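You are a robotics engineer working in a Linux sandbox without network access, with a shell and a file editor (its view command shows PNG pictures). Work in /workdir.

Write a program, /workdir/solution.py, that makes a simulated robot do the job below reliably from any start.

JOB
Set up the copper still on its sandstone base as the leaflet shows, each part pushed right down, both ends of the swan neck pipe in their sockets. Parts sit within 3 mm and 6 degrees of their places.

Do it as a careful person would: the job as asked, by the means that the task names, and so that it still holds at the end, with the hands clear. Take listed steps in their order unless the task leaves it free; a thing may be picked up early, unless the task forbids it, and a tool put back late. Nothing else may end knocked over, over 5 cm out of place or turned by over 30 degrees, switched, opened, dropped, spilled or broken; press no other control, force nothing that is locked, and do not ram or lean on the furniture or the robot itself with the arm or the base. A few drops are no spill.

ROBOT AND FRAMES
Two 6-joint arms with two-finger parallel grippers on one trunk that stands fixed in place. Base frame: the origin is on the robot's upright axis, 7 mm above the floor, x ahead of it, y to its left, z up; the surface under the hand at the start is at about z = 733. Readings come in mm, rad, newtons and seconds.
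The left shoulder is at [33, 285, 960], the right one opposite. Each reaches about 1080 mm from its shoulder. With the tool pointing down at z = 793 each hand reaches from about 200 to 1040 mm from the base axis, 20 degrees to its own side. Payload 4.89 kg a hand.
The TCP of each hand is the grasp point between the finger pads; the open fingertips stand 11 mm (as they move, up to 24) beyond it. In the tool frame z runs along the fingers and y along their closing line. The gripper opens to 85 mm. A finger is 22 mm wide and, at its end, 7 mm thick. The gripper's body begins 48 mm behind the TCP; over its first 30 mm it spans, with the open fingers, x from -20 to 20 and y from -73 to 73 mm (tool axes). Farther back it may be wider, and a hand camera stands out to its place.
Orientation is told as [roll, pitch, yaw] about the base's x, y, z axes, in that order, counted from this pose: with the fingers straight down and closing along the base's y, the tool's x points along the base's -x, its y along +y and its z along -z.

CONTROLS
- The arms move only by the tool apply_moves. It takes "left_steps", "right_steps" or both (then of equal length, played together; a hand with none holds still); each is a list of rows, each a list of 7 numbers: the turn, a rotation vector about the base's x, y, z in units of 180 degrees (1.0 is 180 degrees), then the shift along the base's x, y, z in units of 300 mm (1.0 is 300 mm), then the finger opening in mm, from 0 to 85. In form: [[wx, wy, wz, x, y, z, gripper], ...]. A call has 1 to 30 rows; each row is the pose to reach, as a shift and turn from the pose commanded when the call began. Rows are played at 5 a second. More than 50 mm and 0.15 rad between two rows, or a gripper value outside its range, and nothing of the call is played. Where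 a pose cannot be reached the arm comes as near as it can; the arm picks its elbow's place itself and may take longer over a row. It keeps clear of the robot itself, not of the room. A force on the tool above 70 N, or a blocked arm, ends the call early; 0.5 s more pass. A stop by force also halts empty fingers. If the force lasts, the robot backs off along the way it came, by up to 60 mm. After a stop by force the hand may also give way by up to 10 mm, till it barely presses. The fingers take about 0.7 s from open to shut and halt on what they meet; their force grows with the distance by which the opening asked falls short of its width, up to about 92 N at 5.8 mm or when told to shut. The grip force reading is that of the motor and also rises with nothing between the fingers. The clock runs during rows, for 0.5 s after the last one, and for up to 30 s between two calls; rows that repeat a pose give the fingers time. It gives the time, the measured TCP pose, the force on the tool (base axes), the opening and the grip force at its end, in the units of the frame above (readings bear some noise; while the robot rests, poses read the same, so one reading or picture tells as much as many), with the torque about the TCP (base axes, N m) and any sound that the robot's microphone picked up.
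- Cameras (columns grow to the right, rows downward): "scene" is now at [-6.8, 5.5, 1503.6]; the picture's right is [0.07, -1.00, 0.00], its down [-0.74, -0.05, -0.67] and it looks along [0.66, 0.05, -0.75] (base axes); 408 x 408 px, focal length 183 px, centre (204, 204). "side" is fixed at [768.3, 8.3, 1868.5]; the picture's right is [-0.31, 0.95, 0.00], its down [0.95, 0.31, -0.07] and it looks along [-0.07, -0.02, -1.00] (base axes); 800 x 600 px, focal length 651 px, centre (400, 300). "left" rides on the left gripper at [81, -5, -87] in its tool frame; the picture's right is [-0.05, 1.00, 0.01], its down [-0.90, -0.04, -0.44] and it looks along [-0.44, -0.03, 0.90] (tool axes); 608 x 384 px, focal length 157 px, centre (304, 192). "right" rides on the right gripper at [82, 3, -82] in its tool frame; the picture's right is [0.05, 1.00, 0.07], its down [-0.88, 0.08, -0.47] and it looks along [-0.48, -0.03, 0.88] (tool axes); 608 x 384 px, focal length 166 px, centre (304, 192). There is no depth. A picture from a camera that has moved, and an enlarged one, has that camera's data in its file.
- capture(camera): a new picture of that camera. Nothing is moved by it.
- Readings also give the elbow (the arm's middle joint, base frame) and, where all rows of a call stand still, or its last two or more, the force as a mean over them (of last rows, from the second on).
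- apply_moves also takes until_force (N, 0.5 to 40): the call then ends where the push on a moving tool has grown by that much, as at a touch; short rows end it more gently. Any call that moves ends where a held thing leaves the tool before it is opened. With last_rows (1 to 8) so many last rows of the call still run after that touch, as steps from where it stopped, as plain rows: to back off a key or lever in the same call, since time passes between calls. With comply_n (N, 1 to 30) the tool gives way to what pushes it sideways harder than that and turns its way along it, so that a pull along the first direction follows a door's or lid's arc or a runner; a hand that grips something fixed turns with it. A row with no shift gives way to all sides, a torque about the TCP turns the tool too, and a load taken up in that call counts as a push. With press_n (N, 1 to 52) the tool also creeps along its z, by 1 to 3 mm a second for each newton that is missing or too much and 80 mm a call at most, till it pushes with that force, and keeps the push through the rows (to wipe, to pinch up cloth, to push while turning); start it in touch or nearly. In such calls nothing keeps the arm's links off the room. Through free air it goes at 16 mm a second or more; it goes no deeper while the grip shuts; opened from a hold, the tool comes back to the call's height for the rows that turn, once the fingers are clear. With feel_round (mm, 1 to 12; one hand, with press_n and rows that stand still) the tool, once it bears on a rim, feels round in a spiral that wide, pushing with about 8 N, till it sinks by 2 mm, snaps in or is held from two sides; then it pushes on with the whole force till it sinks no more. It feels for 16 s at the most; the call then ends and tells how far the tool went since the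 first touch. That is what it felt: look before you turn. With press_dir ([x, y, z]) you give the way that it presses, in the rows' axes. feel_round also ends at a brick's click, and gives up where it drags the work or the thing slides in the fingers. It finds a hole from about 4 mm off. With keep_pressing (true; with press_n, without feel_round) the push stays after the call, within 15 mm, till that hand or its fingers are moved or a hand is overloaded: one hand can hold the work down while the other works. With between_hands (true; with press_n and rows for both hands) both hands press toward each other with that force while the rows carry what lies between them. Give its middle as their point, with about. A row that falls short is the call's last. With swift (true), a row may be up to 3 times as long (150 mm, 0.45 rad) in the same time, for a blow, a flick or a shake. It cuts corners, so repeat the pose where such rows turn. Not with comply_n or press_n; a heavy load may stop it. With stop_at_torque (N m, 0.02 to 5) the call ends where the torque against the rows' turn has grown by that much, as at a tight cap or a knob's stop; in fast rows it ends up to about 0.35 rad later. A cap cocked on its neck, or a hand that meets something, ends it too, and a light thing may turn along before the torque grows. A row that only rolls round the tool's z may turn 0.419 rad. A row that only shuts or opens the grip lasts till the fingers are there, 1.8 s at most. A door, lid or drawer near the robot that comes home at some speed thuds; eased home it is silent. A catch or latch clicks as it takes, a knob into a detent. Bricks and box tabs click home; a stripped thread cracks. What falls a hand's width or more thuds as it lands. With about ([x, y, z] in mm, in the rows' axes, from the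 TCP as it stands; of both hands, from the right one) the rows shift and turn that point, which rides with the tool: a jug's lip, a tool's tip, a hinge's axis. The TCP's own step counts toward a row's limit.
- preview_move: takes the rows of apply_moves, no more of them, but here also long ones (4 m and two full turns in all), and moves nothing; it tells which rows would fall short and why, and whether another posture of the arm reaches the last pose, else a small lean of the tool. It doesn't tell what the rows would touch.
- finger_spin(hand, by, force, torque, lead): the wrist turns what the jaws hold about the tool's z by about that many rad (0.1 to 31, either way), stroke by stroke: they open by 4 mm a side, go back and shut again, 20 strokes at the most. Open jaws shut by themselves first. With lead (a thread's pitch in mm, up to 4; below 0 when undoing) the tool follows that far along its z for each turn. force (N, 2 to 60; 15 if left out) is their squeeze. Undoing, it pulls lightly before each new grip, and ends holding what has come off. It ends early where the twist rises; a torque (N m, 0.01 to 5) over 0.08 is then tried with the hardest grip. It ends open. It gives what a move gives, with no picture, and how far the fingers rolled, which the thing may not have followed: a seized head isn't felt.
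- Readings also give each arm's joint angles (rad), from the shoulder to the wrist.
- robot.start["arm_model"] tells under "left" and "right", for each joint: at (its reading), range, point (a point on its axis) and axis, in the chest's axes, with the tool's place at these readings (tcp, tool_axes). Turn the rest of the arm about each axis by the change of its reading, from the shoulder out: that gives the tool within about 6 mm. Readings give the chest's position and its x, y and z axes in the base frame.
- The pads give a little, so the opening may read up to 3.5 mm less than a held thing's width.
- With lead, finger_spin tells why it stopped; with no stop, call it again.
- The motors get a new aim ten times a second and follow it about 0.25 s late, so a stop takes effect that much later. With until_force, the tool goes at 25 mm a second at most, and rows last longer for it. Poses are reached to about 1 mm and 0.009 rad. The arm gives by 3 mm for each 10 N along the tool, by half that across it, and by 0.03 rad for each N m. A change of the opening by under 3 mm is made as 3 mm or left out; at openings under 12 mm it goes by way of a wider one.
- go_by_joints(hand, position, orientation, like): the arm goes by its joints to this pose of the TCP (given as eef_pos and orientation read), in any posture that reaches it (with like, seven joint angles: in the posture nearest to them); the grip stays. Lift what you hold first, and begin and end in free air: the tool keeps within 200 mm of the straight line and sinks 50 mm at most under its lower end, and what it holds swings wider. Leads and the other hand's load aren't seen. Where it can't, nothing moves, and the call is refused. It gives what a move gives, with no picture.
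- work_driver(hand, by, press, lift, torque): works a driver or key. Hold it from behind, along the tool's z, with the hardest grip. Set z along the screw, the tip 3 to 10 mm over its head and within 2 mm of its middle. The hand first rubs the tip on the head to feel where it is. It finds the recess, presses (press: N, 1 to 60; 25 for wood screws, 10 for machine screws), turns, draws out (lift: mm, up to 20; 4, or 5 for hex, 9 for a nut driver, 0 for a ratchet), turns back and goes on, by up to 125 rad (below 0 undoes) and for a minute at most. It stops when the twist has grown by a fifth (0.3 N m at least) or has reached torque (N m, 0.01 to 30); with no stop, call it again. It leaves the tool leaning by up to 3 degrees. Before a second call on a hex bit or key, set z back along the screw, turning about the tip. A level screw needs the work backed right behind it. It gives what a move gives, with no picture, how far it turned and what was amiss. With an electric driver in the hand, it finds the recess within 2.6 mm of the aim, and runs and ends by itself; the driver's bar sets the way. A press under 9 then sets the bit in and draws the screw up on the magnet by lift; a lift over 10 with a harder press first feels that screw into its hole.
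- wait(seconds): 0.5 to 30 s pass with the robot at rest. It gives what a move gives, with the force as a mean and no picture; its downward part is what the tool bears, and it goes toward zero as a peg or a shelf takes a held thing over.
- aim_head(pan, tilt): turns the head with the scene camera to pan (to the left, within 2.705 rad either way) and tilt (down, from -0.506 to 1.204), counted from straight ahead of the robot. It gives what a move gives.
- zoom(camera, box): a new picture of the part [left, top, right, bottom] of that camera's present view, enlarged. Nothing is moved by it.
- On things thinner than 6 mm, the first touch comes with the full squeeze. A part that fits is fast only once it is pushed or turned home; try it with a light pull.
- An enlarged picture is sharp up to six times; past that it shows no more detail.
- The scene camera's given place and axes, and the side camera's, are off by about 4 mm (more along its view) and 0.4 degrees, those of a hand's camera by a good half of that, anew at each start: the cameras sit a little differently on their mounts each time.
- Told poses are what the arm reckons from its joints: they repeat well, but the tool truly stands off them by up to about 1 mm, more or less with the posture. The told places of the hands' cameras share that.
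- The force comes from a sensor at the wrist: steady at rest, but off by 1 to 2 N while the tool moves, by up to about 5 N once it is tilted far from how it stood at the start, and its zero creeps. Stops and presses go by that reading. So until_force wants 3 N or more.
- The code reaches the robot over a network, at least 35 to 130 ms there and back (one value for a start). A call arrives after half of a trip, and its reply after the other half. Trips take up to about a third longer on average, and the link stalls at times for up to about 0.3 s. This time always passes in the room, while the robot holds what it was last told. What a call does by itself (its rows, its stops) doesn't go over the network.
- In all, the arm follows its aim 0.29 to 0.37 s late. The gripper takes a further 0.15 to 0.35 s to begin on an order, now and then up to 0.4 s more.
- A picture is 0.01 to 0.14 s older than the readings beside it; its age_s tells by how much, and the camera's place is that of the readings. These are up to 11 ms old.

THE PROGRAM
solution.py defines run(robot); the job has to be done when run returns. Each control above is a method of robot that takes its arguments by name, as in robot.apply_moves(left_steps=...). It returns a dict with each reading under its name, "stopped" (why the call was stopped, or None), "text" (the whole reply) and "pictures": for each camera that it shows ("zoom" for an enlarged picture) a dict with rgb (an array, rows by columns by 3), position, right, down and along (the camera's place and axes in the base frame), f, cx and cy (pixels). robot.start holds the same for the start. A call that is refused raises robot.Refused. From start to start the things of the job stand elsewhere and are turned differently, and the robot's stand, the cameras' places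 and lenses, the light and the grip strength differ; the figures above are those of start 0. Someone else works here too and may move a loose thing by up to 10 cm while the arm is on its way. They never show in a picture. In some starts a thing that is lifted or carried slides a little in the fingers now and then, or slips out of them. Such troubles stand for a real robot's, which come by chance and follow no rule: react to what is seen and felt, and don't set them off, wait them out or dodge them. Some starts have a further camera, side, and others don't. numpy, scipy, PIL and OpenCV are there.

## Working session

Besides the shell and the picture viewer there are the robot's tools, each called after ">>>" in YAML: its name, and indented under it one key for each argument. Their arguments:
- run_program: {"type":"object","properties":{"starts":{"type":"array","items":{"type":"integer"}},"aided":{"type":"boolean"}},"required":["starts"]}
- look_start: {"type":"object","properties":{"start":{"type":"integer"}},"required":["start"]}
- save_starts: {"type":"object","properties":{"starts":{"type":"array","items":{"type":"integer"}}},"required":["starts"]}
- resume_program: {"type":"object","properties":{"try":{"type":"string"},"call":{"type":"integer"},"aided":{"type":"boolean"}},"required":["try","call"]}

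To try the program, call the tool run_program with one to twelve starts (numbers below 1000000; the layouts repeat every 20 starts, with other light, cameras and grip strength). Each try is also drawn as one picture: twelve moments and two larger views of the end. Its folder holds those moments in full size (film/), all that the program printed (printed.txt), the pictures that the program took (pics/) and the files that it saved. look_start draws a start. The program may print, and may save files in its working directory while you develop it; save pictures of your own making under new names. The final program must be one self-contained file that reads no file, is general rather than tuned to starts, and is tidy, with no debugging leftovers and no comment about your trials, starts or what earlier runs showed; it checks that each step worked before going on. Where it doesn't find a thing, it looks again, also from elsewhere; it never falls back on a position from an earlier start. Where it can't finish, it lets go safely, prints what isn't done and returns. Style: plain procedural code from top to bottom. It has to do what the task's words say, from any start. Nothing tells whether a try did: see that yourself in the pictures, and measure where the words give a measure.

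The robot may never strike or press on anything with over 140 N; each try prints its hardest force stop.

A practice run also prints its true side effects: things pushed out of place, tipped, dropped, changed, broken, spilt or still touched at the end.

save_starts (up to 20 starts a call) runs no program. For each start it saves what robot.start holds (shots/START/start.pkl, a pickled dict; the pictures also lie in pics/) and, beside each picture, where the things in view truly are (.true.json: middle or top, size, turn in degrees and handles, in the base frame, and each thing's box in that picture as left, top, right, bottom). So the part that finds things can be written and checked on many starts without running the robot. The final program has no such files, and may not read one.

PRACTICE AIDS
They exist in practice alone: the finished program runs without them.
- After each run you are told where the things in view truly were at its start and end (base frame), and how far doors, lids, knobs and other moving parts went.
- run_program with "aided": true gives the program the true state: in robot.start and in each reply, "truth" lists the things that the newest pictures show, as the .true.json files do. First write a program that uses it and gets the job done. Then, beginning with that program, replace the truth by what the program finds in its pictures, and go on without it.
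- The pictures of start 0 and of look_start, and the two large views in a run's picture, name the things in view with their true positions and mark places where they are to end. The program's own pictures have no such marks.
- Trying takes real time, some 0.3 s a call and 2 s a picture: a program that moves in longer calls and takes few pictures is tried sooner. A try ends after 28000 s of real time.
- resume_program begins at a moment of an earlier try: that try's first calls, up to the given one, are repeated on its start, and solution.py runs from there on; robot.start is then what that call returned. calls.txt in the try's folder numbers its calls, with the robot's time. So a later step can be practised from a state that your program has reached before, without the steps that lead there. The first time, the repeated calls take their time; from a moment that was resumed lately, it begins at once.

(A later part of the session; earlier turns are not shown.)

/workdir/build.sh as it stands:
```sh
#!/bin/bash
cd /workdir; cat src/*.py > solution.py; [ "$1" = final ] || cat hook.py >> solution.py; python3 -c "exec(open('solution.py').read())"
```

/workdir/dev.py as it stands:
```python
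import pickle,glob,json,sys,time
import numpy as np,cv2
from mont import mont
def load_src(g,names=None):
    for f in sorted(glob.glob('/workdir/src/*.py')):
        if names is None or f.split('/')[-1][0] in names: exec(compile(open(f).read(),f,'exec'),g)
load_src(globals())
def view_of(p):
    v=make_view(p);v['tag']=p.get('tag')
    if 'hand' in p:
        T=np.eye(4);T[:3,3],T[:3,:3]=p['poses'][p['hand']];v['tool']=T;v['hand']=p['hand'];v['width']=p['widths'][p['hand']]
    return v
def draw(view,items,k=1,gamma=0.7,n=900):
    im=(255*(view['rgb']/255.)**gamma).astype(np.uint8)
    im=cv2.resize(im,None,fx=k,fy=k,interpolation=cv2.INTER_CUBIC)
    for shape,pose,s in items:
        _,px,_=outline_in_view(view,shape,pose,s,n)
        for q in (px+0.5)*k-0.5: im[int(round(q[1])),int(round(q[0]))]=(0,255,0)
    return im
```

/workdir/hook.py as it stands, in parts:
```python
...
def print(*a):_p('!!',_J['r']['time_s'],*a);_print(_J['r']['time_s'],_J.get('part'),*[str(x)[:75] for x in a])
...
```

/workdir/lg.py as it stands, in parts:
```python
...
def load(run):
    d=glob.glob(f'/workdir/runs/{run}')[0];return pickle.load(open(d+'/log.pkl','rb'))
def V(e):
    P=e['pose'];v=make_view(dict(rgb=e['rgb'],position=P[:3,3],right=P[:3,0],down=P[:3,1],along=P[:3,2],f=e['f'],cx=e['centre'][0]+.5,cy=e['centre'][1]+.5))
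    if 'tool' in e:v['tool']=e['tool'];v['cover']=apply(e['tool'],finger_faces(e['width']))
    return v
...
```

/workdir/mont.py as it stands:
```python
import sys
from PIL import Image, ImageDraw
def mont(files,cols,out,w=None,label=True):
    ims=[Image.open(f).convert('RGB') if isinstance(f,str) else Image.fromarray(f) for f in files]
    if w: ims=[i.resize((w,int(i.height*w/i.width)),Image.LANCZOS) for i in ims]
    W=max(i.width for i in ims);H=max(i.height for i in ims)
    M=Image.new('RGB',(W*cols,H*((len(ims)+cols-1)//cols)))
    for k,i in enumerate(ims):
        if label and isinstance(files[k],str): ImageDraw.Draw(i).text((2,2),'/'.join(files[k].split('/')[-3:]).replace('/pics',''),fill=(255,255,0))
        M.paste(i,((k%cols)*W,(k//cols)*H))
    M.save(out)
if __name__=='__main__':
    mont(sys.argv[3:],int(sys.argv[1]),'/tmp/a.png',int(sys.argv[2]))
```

View /tmp/a.png

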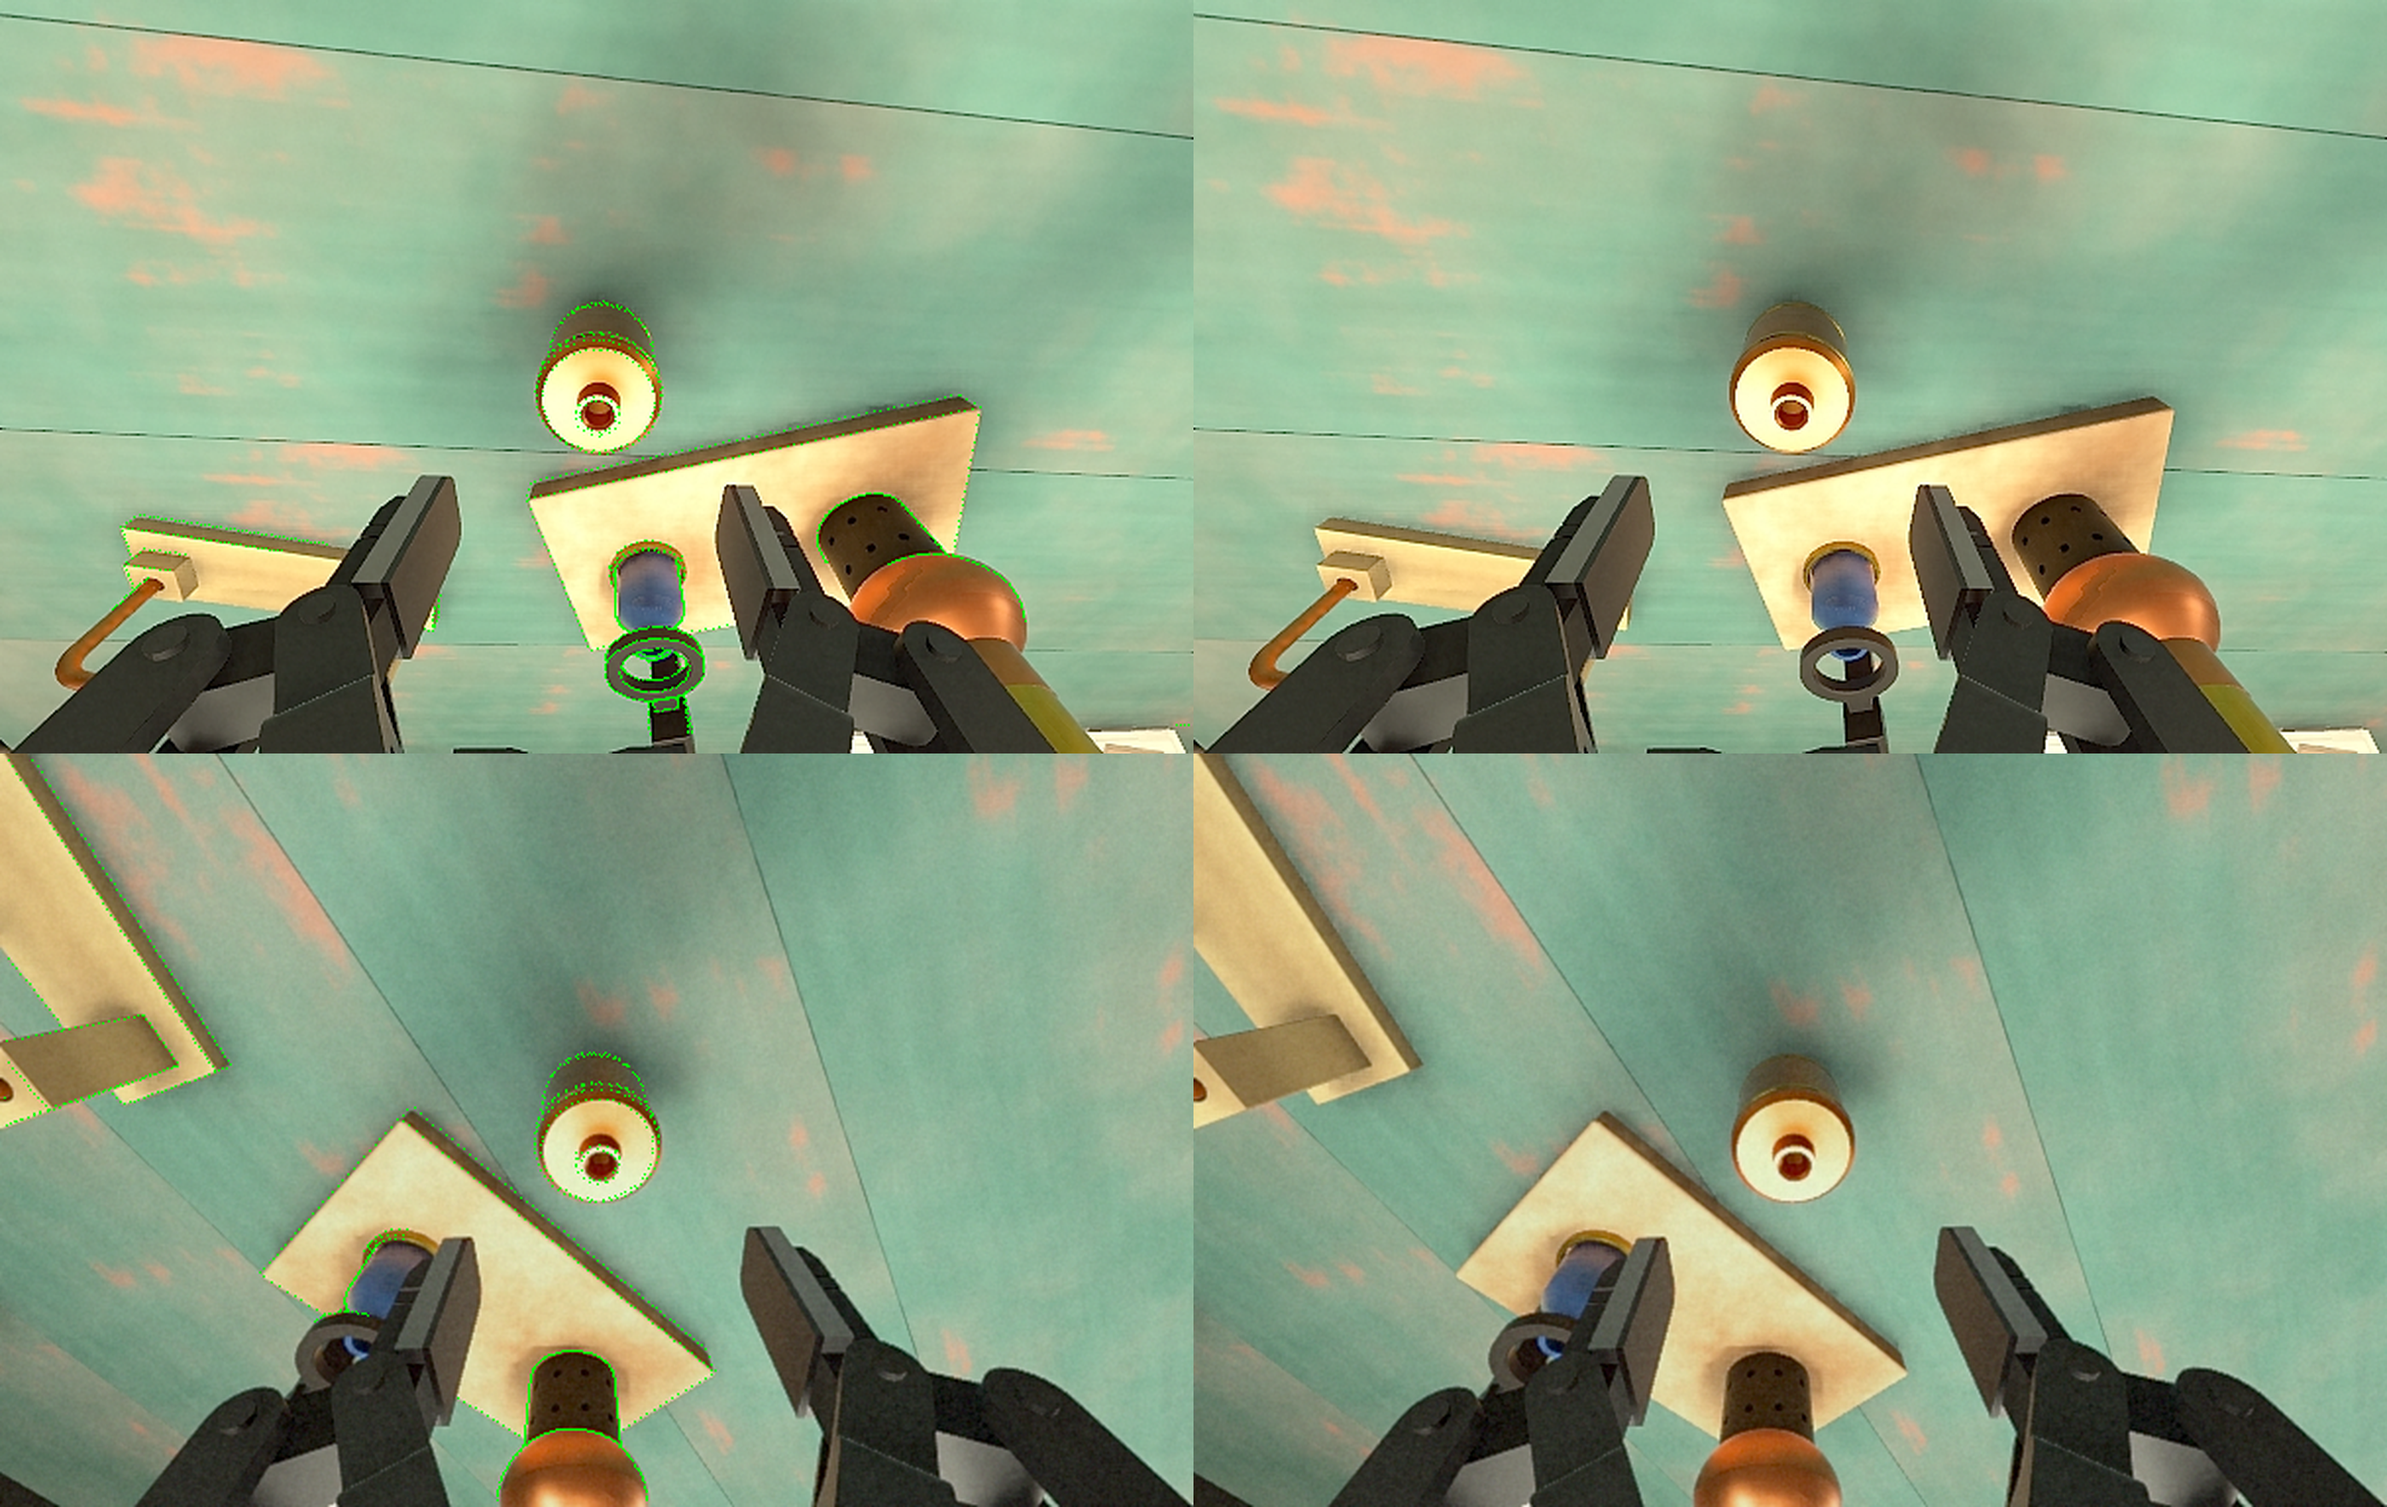

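```bash
cd /workdir && python3 lg.py 3 1500 016_start144:42,42n 016_start151:24n,41,42 016_start143:47n
```

```text
(no output)
```

View /tmp/a.png

```text
read_image /tmp/a.png failed: ret.returncode=1, ret.stderr=b'convert: the picture is 4500x2000 pixels; each side may be at most 4096\n'
```

```bash
cd /workdir && python3 lg.py 3 620 016_start144:42,42n 016_start151:24n,41,42 016_start143:47n
```

```text
(no output)
```

View /tmp/a.png

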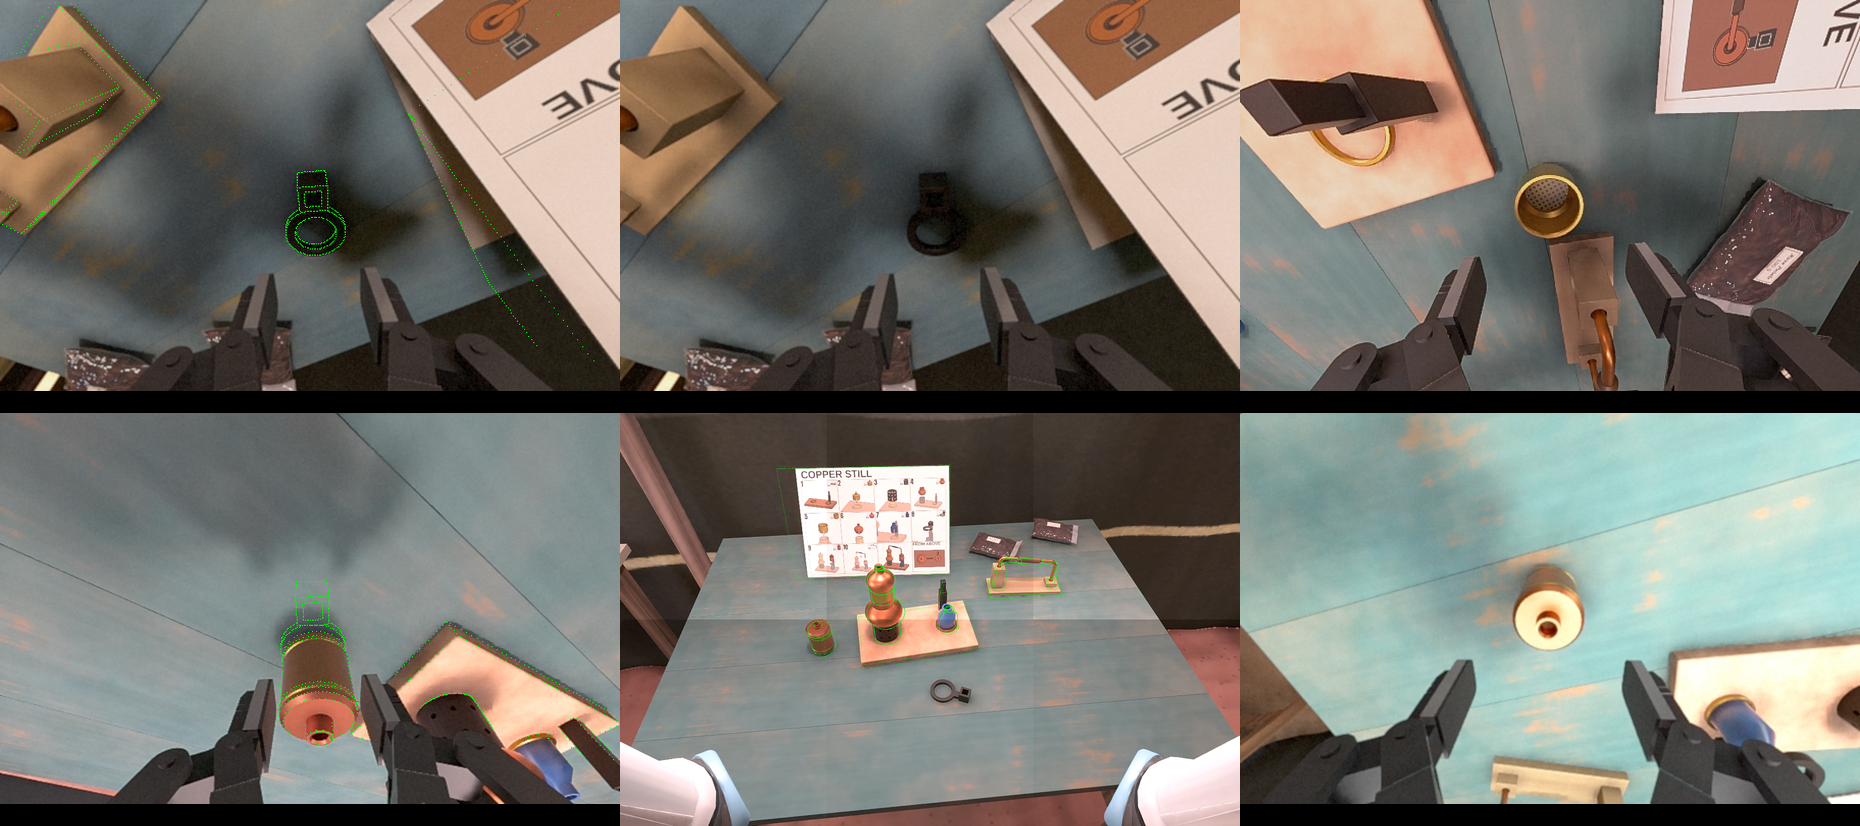

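```bash
cd /workdir && cat dev.py; ls runs; nproc; python3 - <<'E'
from lg import *
for r,i in (('016_start144',42),('016_start141',55),('016_start143',47),('016_start151',24),('016_start146',20)):
    e=load(r)[i];v=V(e);s=v['smooth']
    gx, gy = cv2.Sobel(s, -1, 1, 0) / 8, cv2.Sobel(s, -1, 0, 1) / 8
    g=np.sqrt((gx*gx+gy*gy).sum(2));b=s.mean(2)
    print(r,e['rgb'].shape,round(v['grain'],2),[(lo,round(float(np.median(g[(b>=lo)&(b<hi)])),2)) for lo,hi in ((0,10),(10,20),(20,40),(40,80),(80,140),(140,220)) if ((b>=lo)&(b<hi)).sum()>300])
E
```

```text
import pickle,glob,json,sys,time
import numpy as np,cv2
from mont import mont
def load_src(g,names=None):
    for f in sorted(glob.glob('/workdir/src/*.py')):
        if names is None or f.split('/')[-1][0] in names: exec(compile(open(f).read(),f,'exec'),g)
load_src(globals())
def view_of(p):
    v=make_view(p);v['tag']=p.get('tag')
    if 'hand' in p:
        T=np.eye(4);T[:3,3],T[:3,:3]=p['poses'][p['hand']];v['tool']=T;v['hand']=p['hand'];v['width']=p['widths'][p['hand']]
    return v
def draw(view,items,k=1,gamma=0.7,n=900):
    im=(255*(view['rgb']/255.)**gamma).astype(np.uint8)
    im=cv2.resize(im,None,fx=k,fy=k,interpolation=cv2.INTER_CUBIC)
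    for shape,pose,s in items:
        _,px,_=outline_in_view(view,shape,pose,s,n)
        for q in (px+0.5)*k-0.5: im[int(round(q[1])),int(round(q[0]))]=(0,255,0)
    return im
002_start0
003_start1
004_start0
005_start0
005_start10
005_start2
006_start1
007_start1
007_start24
007_start25
007_start26
007_start27
007_start28
007_start29
007_start32
007_start34
007_start36
007_start37
007_start39
008_start1
009_start100
009_start101
009_start106
009_start114
010_start100
010_start101
010_start106
010_start114
010_start122
010_start123
011_start122
011_start123
012_start122
013_start122
014_start122
015_start122
016_start140
016_start141
016_start142
016_start143
016_start144
016_start145
016_start146
016_start147
016_start148
016_start149
016_start150
016_start151
2
016_start144 (384, 608, 3) 2.74 [(0, 1.48), (10, 1.58), (20, 1.8), (40, 2.07), (80, 1.91), (140, 1.47)]
016_start141 (384, 608, 3) 3.81 [(0, 2.35), (10, 2.1), (20, 4.11), (40, 4.61), (80, 2.34), (140, 3.87)]
016_start143 (384, 608, 3) 3.24 [(0, 1.75), (10, 1.83), (20, 1.64), (40, 3.23), (80, 2.11), (140, 2.17)]
016_start151 (384, 608, 3) 2.69 [(0, 1.92), (10, 1.3), (20, 1.66), (40, 1.99), (80, 1.72), (140, 1.82)]
016_start146 (384, 608, 3) 2.13 [(0, 1.89), (10, 1.5), (20, 1.31), (40, 1.59), (80, 1.34), (140, 4.05)]
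```

```bash
cd /workdir && python3 - <<'E'
from lg import *
e=load('016_start144')[42];v=V(e)
c=v['rgb'][150:270,250:370]
print(v['smooth'][200,270:350:3].round().astype(int).T)
a=cv2.resize(np.clip(c*6.,0,255).astype(np.uint8),None,fx=5,fy=5,interpolation=cv2.INTER_NEAREST)
m=np.linalg.norm(v['edges'],axis=2)[150:270,250:370]
b=cv2.resize(np.dstack([np.uint8(m*255)]*3),None,fx=5,fy=5,interpolation=cv2.INTER_NEAREST)
cv2.imwrite('/tmp/a.png',np.hstack([a,b])[...,::-1])
E
```

```text
[[26 24 23 22 17 18 15 10  8  8  5  1  0  1  0  2  9  7  4  4  6  7 11  9 10 11 13]
 [28 26 25 23 21 20 17 12  8  5  2  2  0  2  1  2  5  4  4  4  4  6  9  7  9 10 13]
 [28 27 26 24 21 20 17 11  7  3  1  1  0  2  0  2  4  3  2  2  3  3  2  3  4  4  7]]
```

View /tmp/a.png

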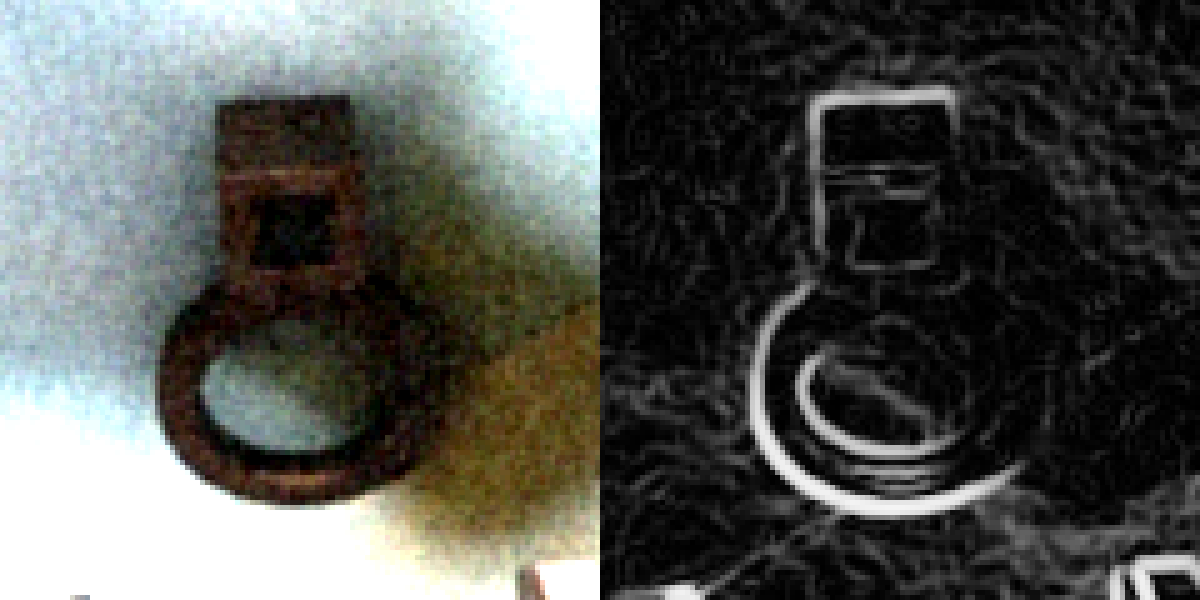

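```bash
cd /workdir && sed -n '/GRIP pipe/,$p' runs/016_start150/trace.txt | head -62; echo ======; sed -n '/GRIP bracket/,/GRIP cooler/p' runs/016_start141/trace.txt | grep -v "check_load" ; echo =====; sed -n '/GRIP bracket/,/GRIP cooler/p' runs/016_start148/trace.txt | grep -v "check_load"
```

```text
326.7 GRIP pipe left [911.9 -72.1 849.3] yaw 110 lean 43
    53 refind T holder 0.89 [0.8 0.7 0. ] 1.000
333.4 GRIP pipe left [912.6 -71.5 849.3] yaw 110 lean 43
    lower 8 False z 849.4 dev [-0.3  0.   0.1] [4.2, 0.6, 1.0]
    54 take T pipe 0.88 [-0.4  0.6 -0. ] 0.993
    54 take pipe 0.87 [-0.  0. -0.] 0.992
    ease dev [-0.3 -0.1  0.4]
    55 check_load T pipe 0.83 [ 0.1 -0.5 -1.9] 0.993
    55 check_load pipe 0.88 [  7.4 -19.8  13.6] 0.993
    55 check_load pipe 0.88 [-0.2  0.5  0.7] 0.993
    load change [-0.9  0.1  1.7] [-0.   0.6  0. ] w 14.8
    55 refind T base 0.90 [0.2 0.3 0. ] 0.999
    55 check_seated T dome 0.99 [-0.9  1.2 -0.1] 1.000
    55 check_seated dome 0.99 [-1.9  1.3 -0.1] 1.000
    55 check_seated T cooler 0.86 [-0.4  0.6 -0. ] 1.000
    55 check_seated cooler 0.85 [-1.3  1.2  0. ] 1.000
    56 check_load T pipe 0.74 [0.3 0.6 0.6] 0.993
    56 check_load pipe 0.84 [ 15.9 -42.1 -17.4] 0.993
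    56 check_load pipe 0.85 [ 0.9 -2.5 -3.3] 0.993
    load change [-3.2 -0.4 39.4] [-0.   9.9  0.6] w 14.8
    57 check_roll pipe 0.60 [54.1 18.1 -2.9] 1.000
    ROLL [12.5  0.1 10.4]
    ease dev [-0.4  0.2  0.4]
    lower 4 False z 1012.4 dev [ 0.9 -0.3 -0.4] [2.8, 1.1, 0.5]
    lower 15 False z 1005.8 dev [ 0.9 -0.4 -0. ] [3.8, 1.5, 0.8]
!! 355.9 Trouble: the pipe met nothing in its seat.
    58 check_load T pipe 0.65 [-0.  -0.2  0.9] 0.993
    58 check_load pipe 0.70 [ 19.1 -18.9  34.8] 0.993
    58 check_load pipe 0.68 [ 2.3 -4.2  1.6] 0.993
    load change [ 0.6  0.3 -0.6] [ 0.   0.2 -0.1] w 14.8
    58 refind T base 0.94 [-0.2  0.2 -0. ] 1.000
    58 check_seated T dome 0.90 [ 1.5 -0.1  0.2] 1.000
    58 check_seated dome 0.91 [-2.4  0.1 -0.2] 1.000
    58 check_seated T cooler 0.80 [-0.5  0.3  0. ] 1.000
    58 check_seated cooler 0.80 [-0.9  1.5  0. ] 1.000
    59 check_load T pipe 0.60 [ 0.6 -0.9  0.6] 0.993
    59 check_load pipe 0.65 [  9.  -15.5   7.5] 0.993
    59 check_load pipe 0.67 [-0.5 -0.9 -2.7] 0.993
    load change [-20.    0.1  -4.7] [-0.  -2.2 -0.2] w 14.8
    60 check_roll pipe 0.38 [41.5 -4.4 -8.3] 1.000
    ROLL [7.6 0.  6.8]
    ease dev [0.5 0.1 0.1]
    lower 4 False z 1014.8 dev [ 0.3 -0.1 -0.3] [3.4, 0.8, 0.9]
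    lower 15 False z 1008.0 dev [ 0.2 -0.2 -0.1] [3.4, 1.4, 1.3]
!! 370.2 Trouble: the pipe met nothing in its seat.
    61 check_load T pipe 0.58 [-1.2  1.8  0.2] 0.993
    61 check_load pipe 0.56 [ 27.2 -53.4   5.1] 0.993
    61 check_load pipe 0.60 [ 1.4 -1.8  1.3] 0.993
    load change [-1.8  0.4 -1.2] [-0.  -1.6 -0.2] w 14.8
    61 refind T base 0.95 [0.2 0.3 0. ] 1.000
    61 check_seated T dome 0.86 [-0.6 -0.5 -0.1] 1.000
    61 check_seated dome 0.92 [-1.   0.5  0.2] 1.000
    61 check_seated T cooler 0.82 [0.5 1.3 0. ] 1.000
    61 check_seated cooler 0.84 [-0.5  2.4  0. ] 1.000
    62 check_load T pipe 0.55 [-1.   0.2 -1.4] 0.993
    62 check_load pipe 0.64 [ 30.9 -67.5   2. ] 0.993
    62 check_load pipe 0.69 [ 2.3 -0.2  4.3] 0.993
    load change [30.2  0.2 20.4] [ 0.  15.4 -0.4] w 14.8
    63 check_roll pipe 0.33 [23.4  9.9  0.9] 1.000
    ROLL [0. 0. 0.]
    ease dev [0.5 0.  0.2]
    lower 4 False z 1018.8 dev [-0.   0.2 -0.1] [2.9, 1.5, 0.6]
======
240.0 GRIP bracket left [ 530.2 -246.6  772.8] yaw 177 lean -0
    39 refind T bracket 0.89 [-1.7 -1.4  0. ] 1.002
    39 refind T cooler 0.82 [-2.1  0.4 -0. ] 1.001
250.7 GRIP bracket left [ 528.5 -248.   772.8] yaw 177 lean -0
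    lower 8 False z 772.8 dev [0.2 0.1 0. ] [0.3, -0.5, -0.1]
    40 take T bracket 0.89 [-0.2  0.2  0. ] 1.009
    40 take bracket 0.89 [-0.  0.  0.] 1.009
    ease dev [-0.   0.2  0.1]
    load change [-0.2 -0.   0.4] [ 0.  -2.1 -0. ] w 20.9
    41 refind T base 0.96 [-0.7 -0.5 -0. ] 1.000
    load change [-0. -0. -0.] [ 0.  -0.1  0. ] w 20.9
    ease dev [0.4 0.4 0.1]
    lower 4 True z 882.8 dev [1.1 0.4 0. ] [2.3, 0.0, -3.7]
    STIR 1 [-1.   0.1  1.1]
    HIGH bracket 27.9 279.6
    ease dev [-0.2 -0.9 -1. ]
!! 282.3 Trouble: the bracket stops 28 mm short of its seat.
    load change [0.  0.  0.1] [-0.   0.1 -0. ] w 20.9
    43 refind T base 0.96 [ 0.4 -0.2  0. ] 1.000
    load change [ 0.  -0.  -0.1] [-0.  -0.2  0. ] w 20.9
    ease dev [ 0.  -0.  -0.2]
    lower 4 True z 882.9 dev [0.5 0.2 0. ] [1.0, -0.4, -3.6]
    STIR 1 [-0.2  0.2  0.3]
    HIGH bracket 27.2 299.2
    ease dev [-0.3  0.  -0.8]
!! 301.9 Trouble: the bracket stops 27 mm short of its seat.
    load change [0.  0.  0.2] [-0.   0.3 -0. ] w 20.9
    45 refind T base 0.97 [ 0.  -0.1  0. ] 1.001
    load change [-0.   0.1 -0.1] [ 0.  -0.2 -0.1] w 20.9
    ease dev [ 0.3 -0.2 -0.5]
    lower 4 True z 883.4 dev [ 0.3 -0.3  0. ] [0.6, -0.7, -2.8]
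    STIR 1 [ 0.2  0.3 -0.1]
    HIGH bracket 27.3 318.7
    ease dev [-0.5 -0.2 -1.2]
!! 321.3 Trouble: the bracket stops 27 mm short of its seat.
    load change [-0.   0.1 -0.1] [-0.   0.  -0.1] w 20.9
    lower 5 True z 772.5 dev [0.2 0.1 0. ] [0.4, -0.9, -2.1]
335.0 GRIP bracket left [449.6  36.6 772.2] yaw 12 lean 0
    48 refind T bracket 0.90 [-0.9  0.2  1. ] 1.000
    48 refind T base 0.73 [1.  0.6 0. ] 1.001
    48 refind base 0.40 [1.  0.6 0. ] 1.001
    48 with_riders T base 0.73 [0. 0. 0.] 1.001
    48 refind T cooler 0.73 [ 2.2 -0.6 -0. ] 1.001
    48 refind cooler 0.74 [ 2.1 -0.6 -0. ] 1.001
337.1 GRIP bracket left [449.1  36.5 772.9] yaw 12 lean 0
    lower 8 False z 773.0 dev [ 0.2 -0.4  0.1] [0.9, -0.4, -0.3]
    49 take T bracket 0.81 [-0.1 -0.4  0.7] 1.000
    49 take bracket 0.81 [ 0. -0. -0.] 1.000
    ease dev [-0.1  0.   0.1]
    load change [-0.   0.3 -0. ] [-0.  -0.1  0.1] w 20.9
    50 refind T base 0.96 [-1.1 -0.7 -0. ] 1.000
    load change [-0. -0. -0.] [-0.  -0.1  0. ] w 20.9
    ease dev [0.5 0.4 0.5]
    lower 4 True z 855.8 dev [0.3 0.  0. ] [0.4, -0.5, -1.8]
    lower 15 True z 855.8 dev [0.3 0.  0. ] [0.3, 0.0, -1.2]
    HIGH bracket 0.8 361.3
    52 check_seated T bracket 0.84 [ 0.2 -0.2  0.1] 1.000
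    52 check_seated bracket 0.84 [0.8 0.1 0.1] 1.000
364.9 GRIP cooler left [510.7 -98.7 806.4] yaw -2 lean 0
=====
222.3 GRIP bracket left [ 531.  -320.1  758.6] yaw -60 lean 0
    39 refind T bracket 0.84 [1.  0.7 0. ] 1.001
    39 refind T cooler 0.79 [ 1.5 -0.2  0. ] 0.999
    39 refind cooler 0.79 [ 1.4 -0.2 -0. ] 0.999
225.1 GRIP bracket left [ 532.  -319.4  758.6] yaw -60 lean 0
    lower 8 False z 759.0 dev [ 0.3 -0.3  0.4] [0.3, 0.0, 0.4]
    40 take T bracket 0.79 [ 0.1 -0.4 -0. ] 1.006
    40 take bracket 0.79 [-0. -0.  0.] 1.006
    ease dev [ 0.  -0.3  0.3]
    load change [-0.   0.   0.3] [-0.   0.5 -0.1] w 23.3
    41 refind T base 0.61 [0.1 0.2 0. ] 1.001
    41 refind base 0.36 [0.1 0.2 0. ] 1.000
    41 with_riders T base 0.61 [ 0. -0.  0.] 1.001
    load change [ 0.1  0.1 -0.1] [ 0.  -0.1 -0.1] w 23.3
    ease dev [ 0.1  0.1 -0.3]
    lower 4 True z 882.2 dev [-0.2  0.3  0. ] [0.8, -0.5, -1.0]
    STIR 1.4 [-0.3 -0.4 -0.2]
    HIGH bracket 30.9 247.9
    ease dev [-0.1  0.4 -0.5]
!! 250.4 Trouble: the bracket stops 31 mm short of its seat.
    load change [-0.1  0.   0.1] [ 0.  0. -0.] w 23.3
    43 refind T base 0.61 [-0.2  0.2 -0. ] 1.000
    43 refind base 0.37 [-0.2  0.2 -0. ] 1.000
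    43 with_riders T base 0.62 [ 0. -0.  0.] 1.000
    load change [ 0.1 -0.  -0.1] [ 0.  0. -0.] w 23.3
    ease dev [ 0.2 -0.5  0.4]
    lower 4 True z 851.0 dev [-0.3 -0.3  0. ] [1.0, -0.4, 0.6]
    lower 15 True z 851.0 dev [-0.2 -0.6  0. ] [0.6, 0.3, 1.2]
    HIGH bracket -0.1 265.7
    45 check_seated T bracket 0.73 [-0.3  0.6  0.3] 1.000
    45 check_seated bracket 0.73 [-0.3 -0.1  0.3] 1.000
269.1 GRIP cooler right [ 698.9 -266.2  795.3] yaw 42 lean -0
```

```bash
cd /workdir && python3 lg.py 2 900 016_start150:55,56,57,58 016_start141:40,42
```

```text
(no output)
```

View /tmp/a.png

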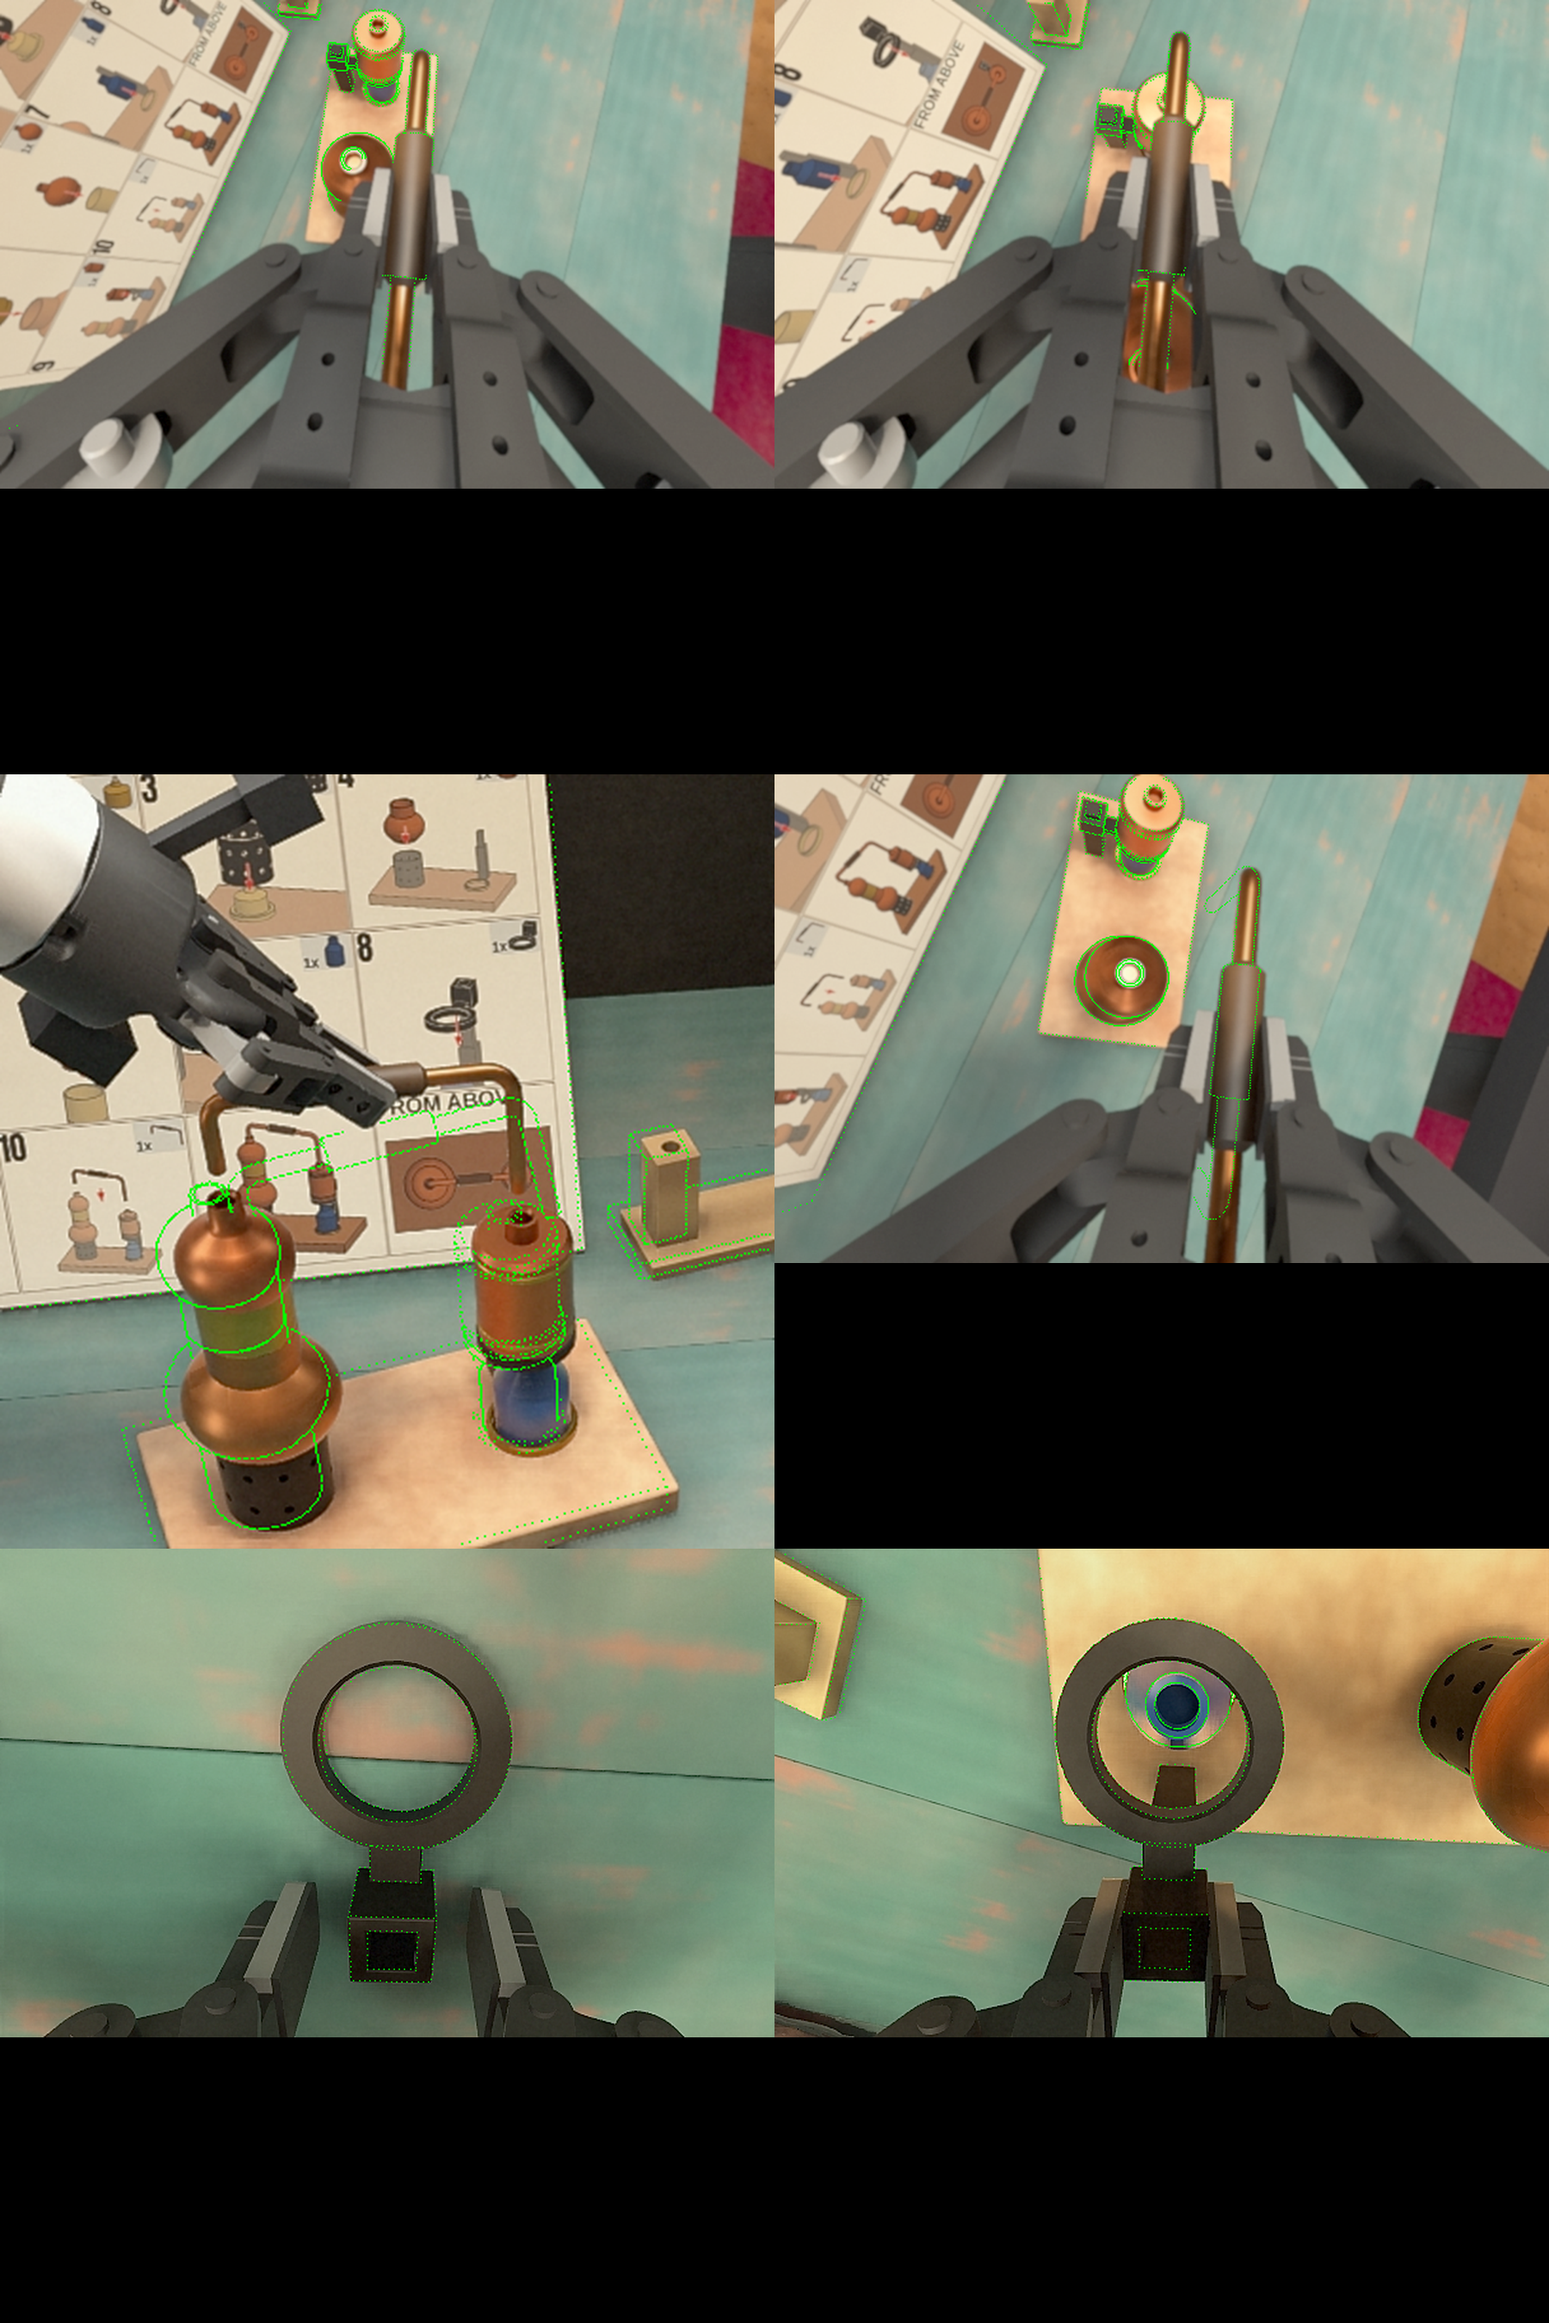

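```bash
cd /workdir && cat exb.sh ex5.py ex6.py; awk '$0 ~ /2[3-8][0-9]\.[0-9]/' runs/016_start141/calls.txt | cut -c1-140 | head -40
```

```text
#!/bin/bash
# exb.sh exN.py "python tail"
cd /workdir; ./build.sh; cat $1 >> solution.py; echo "$2" >> solution.py

def wiggle(job,hand,force,R,n=30,turns=3.75):
    a=np.arange(1,n+1)/n;r=R*np.minimum(a/0.7,(1-a)/0.3)
    start=hand["aim"]
    poses=[make_pose([ri*np.cos(2*np.pi*turns*t),ri*np.sin(2*np.pi*turns*t),0])@start for ri,t in zip(r,a)]
    rows = [[0,0,0, *(pose - start)[:3, 3] / 300, 0] for pose in poses]
    reply=job["robot"].apply_moves(**{hand["name"] + "_steps": np.array(rows).tolist()},press_n=force,press_dir=[0,0,-1])
    note(job,reply);hand["aim"]=at_height(start,hand["tool"][2,3]);return reply
def feel(job,hand,force,R):
    reply=job["robot"].apply_moves(**{hand["name"] + "_steps": [[0,0,0,0,0,0,0]]*2},press_n=force,feel_round=R,press_dir=[0,0,-1])
    note(job,reply);hand["aim"]=hand["tool"];return reply
def _run(robot):
    job=_restore(robot,RUN,NAME);name=NAME
    hand=take(job,name,places_in_seat)
    entry = PARTS[name]["depth"] * job["scale"] + 12
    number = choose_place(job, hand, places_in_seat(job, name))
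    goal=lambda:places_in_seat(job, name)[number][1] @ np.linalg.inv(hand["load"])
    for k,(err,method) in enumerate(TESTS):
        travel(job, hand, peek_pose(name, goal()))
        try:check_seat(job, hand)
        except RuntimeError as e:_print(e)
        Bi=np.linalg.inv(job['things']['base'][0])
        _print('  hosts',[apply(Bi@job['things'][h][0],job['scale']*np.array(p))[:2]/job['scale'] for h,p in PARTS[name]['mouths'].items()],'load',hand['load'][:3,3],'base',job['things']['base'][0][:2,3])
        come_down(job, hand, raised(goal(), entry))
        check_load(job, hand, look(job, hand, held_spots(job, hand), 15))
        g=nudge(goal(),[*err,0])
        ease(job, hand, raised(g, entry - 7))
        st=play(job, hand, line(hand["aim"], raised(g,-6), 1.3), until_force=4)
        hand["aim"] = at_height(hand["aim"], hand["tool"][2, 3])
        h0=hand["tool"][2,3]-g[2,3];t0=_J['r']['time_s'];m=_J['r'][hand['name']+'_moment']
        if h0>2:
            r=method[0](job,hand,*method[1:])
            if k<2 or method[0] is feel:_print('     ',r['stopped'],r['text'][:r['text'].find('time_s')][:250])
        _print(err,method[0].__name__,method[1:],f'first {h0:.1f}',m,'after',(np.linalg.inv(goal())@hand['tool'])[:3,3],_J['r'][hand['name']+'_force'],round(_J['r']['time_s']-t0,1))
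        try:ease(job,hand,raised(hand['aim'],22),4)
        except RuntimeError as e:_print(e)

def _run(robot):
    job=_restore(robot,RUN,NAME);name=NAME
    hand=fetch(job,name)
    for drop in DROPS:
        goal=nudge(make_pose([drop[0],drop[1],job['table']+drop[2]]),about=drop[3])@make_pose(-hand['aim'][:3,3])@hand['aim']
        travel(job,hand,goal)
        set_fingers(job,hand,85);robot.wait(seconds=1)
    global PARTS
    n=0
    while name not in job['seated'] and n<8:
        n+=1
        try:install(job,next(p for p in PARTS if p not in job['seated']))
        except RuntimeError as e:print('Trouble',e)
    clear_hands(job);print(job['seated'])
126 231.5 s apply_moves
127 234.5 s apply_moves
128 236.3 s apply_moves
129 238.1 s apply_moves
130 240.0 s apply_moves
131 240.1 s zoom
132 244.1 s apply_moves
133 249.4 s apply_moves
134 250.7 s apply_moves
135 250.8 s zoom
136 252.8 s apply_moves
137 254.9 s apply_moves
138 255.0 s zoom
139 257.1 s apply_moves
140 258.6 s apply_moves
141 264.1 s apply_moves
142 265.8 s apply_moves
143 265.9 s zoom
144 268.0 s apply_moves
145 268.1 s zoom
146 269.8 s apply_moves
147 272.0 s apply_moves
148 277.2 s apply_moves
149 279.6 s apply_moves
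150 282.3 s apply_moves
151 283.7 s apply_moves
152 285.2 s apply_moves
153 285.4 s zoom
154 287.6 s apply_moves
155 287.7 s zoom
156 289.3 s apply_moves
```

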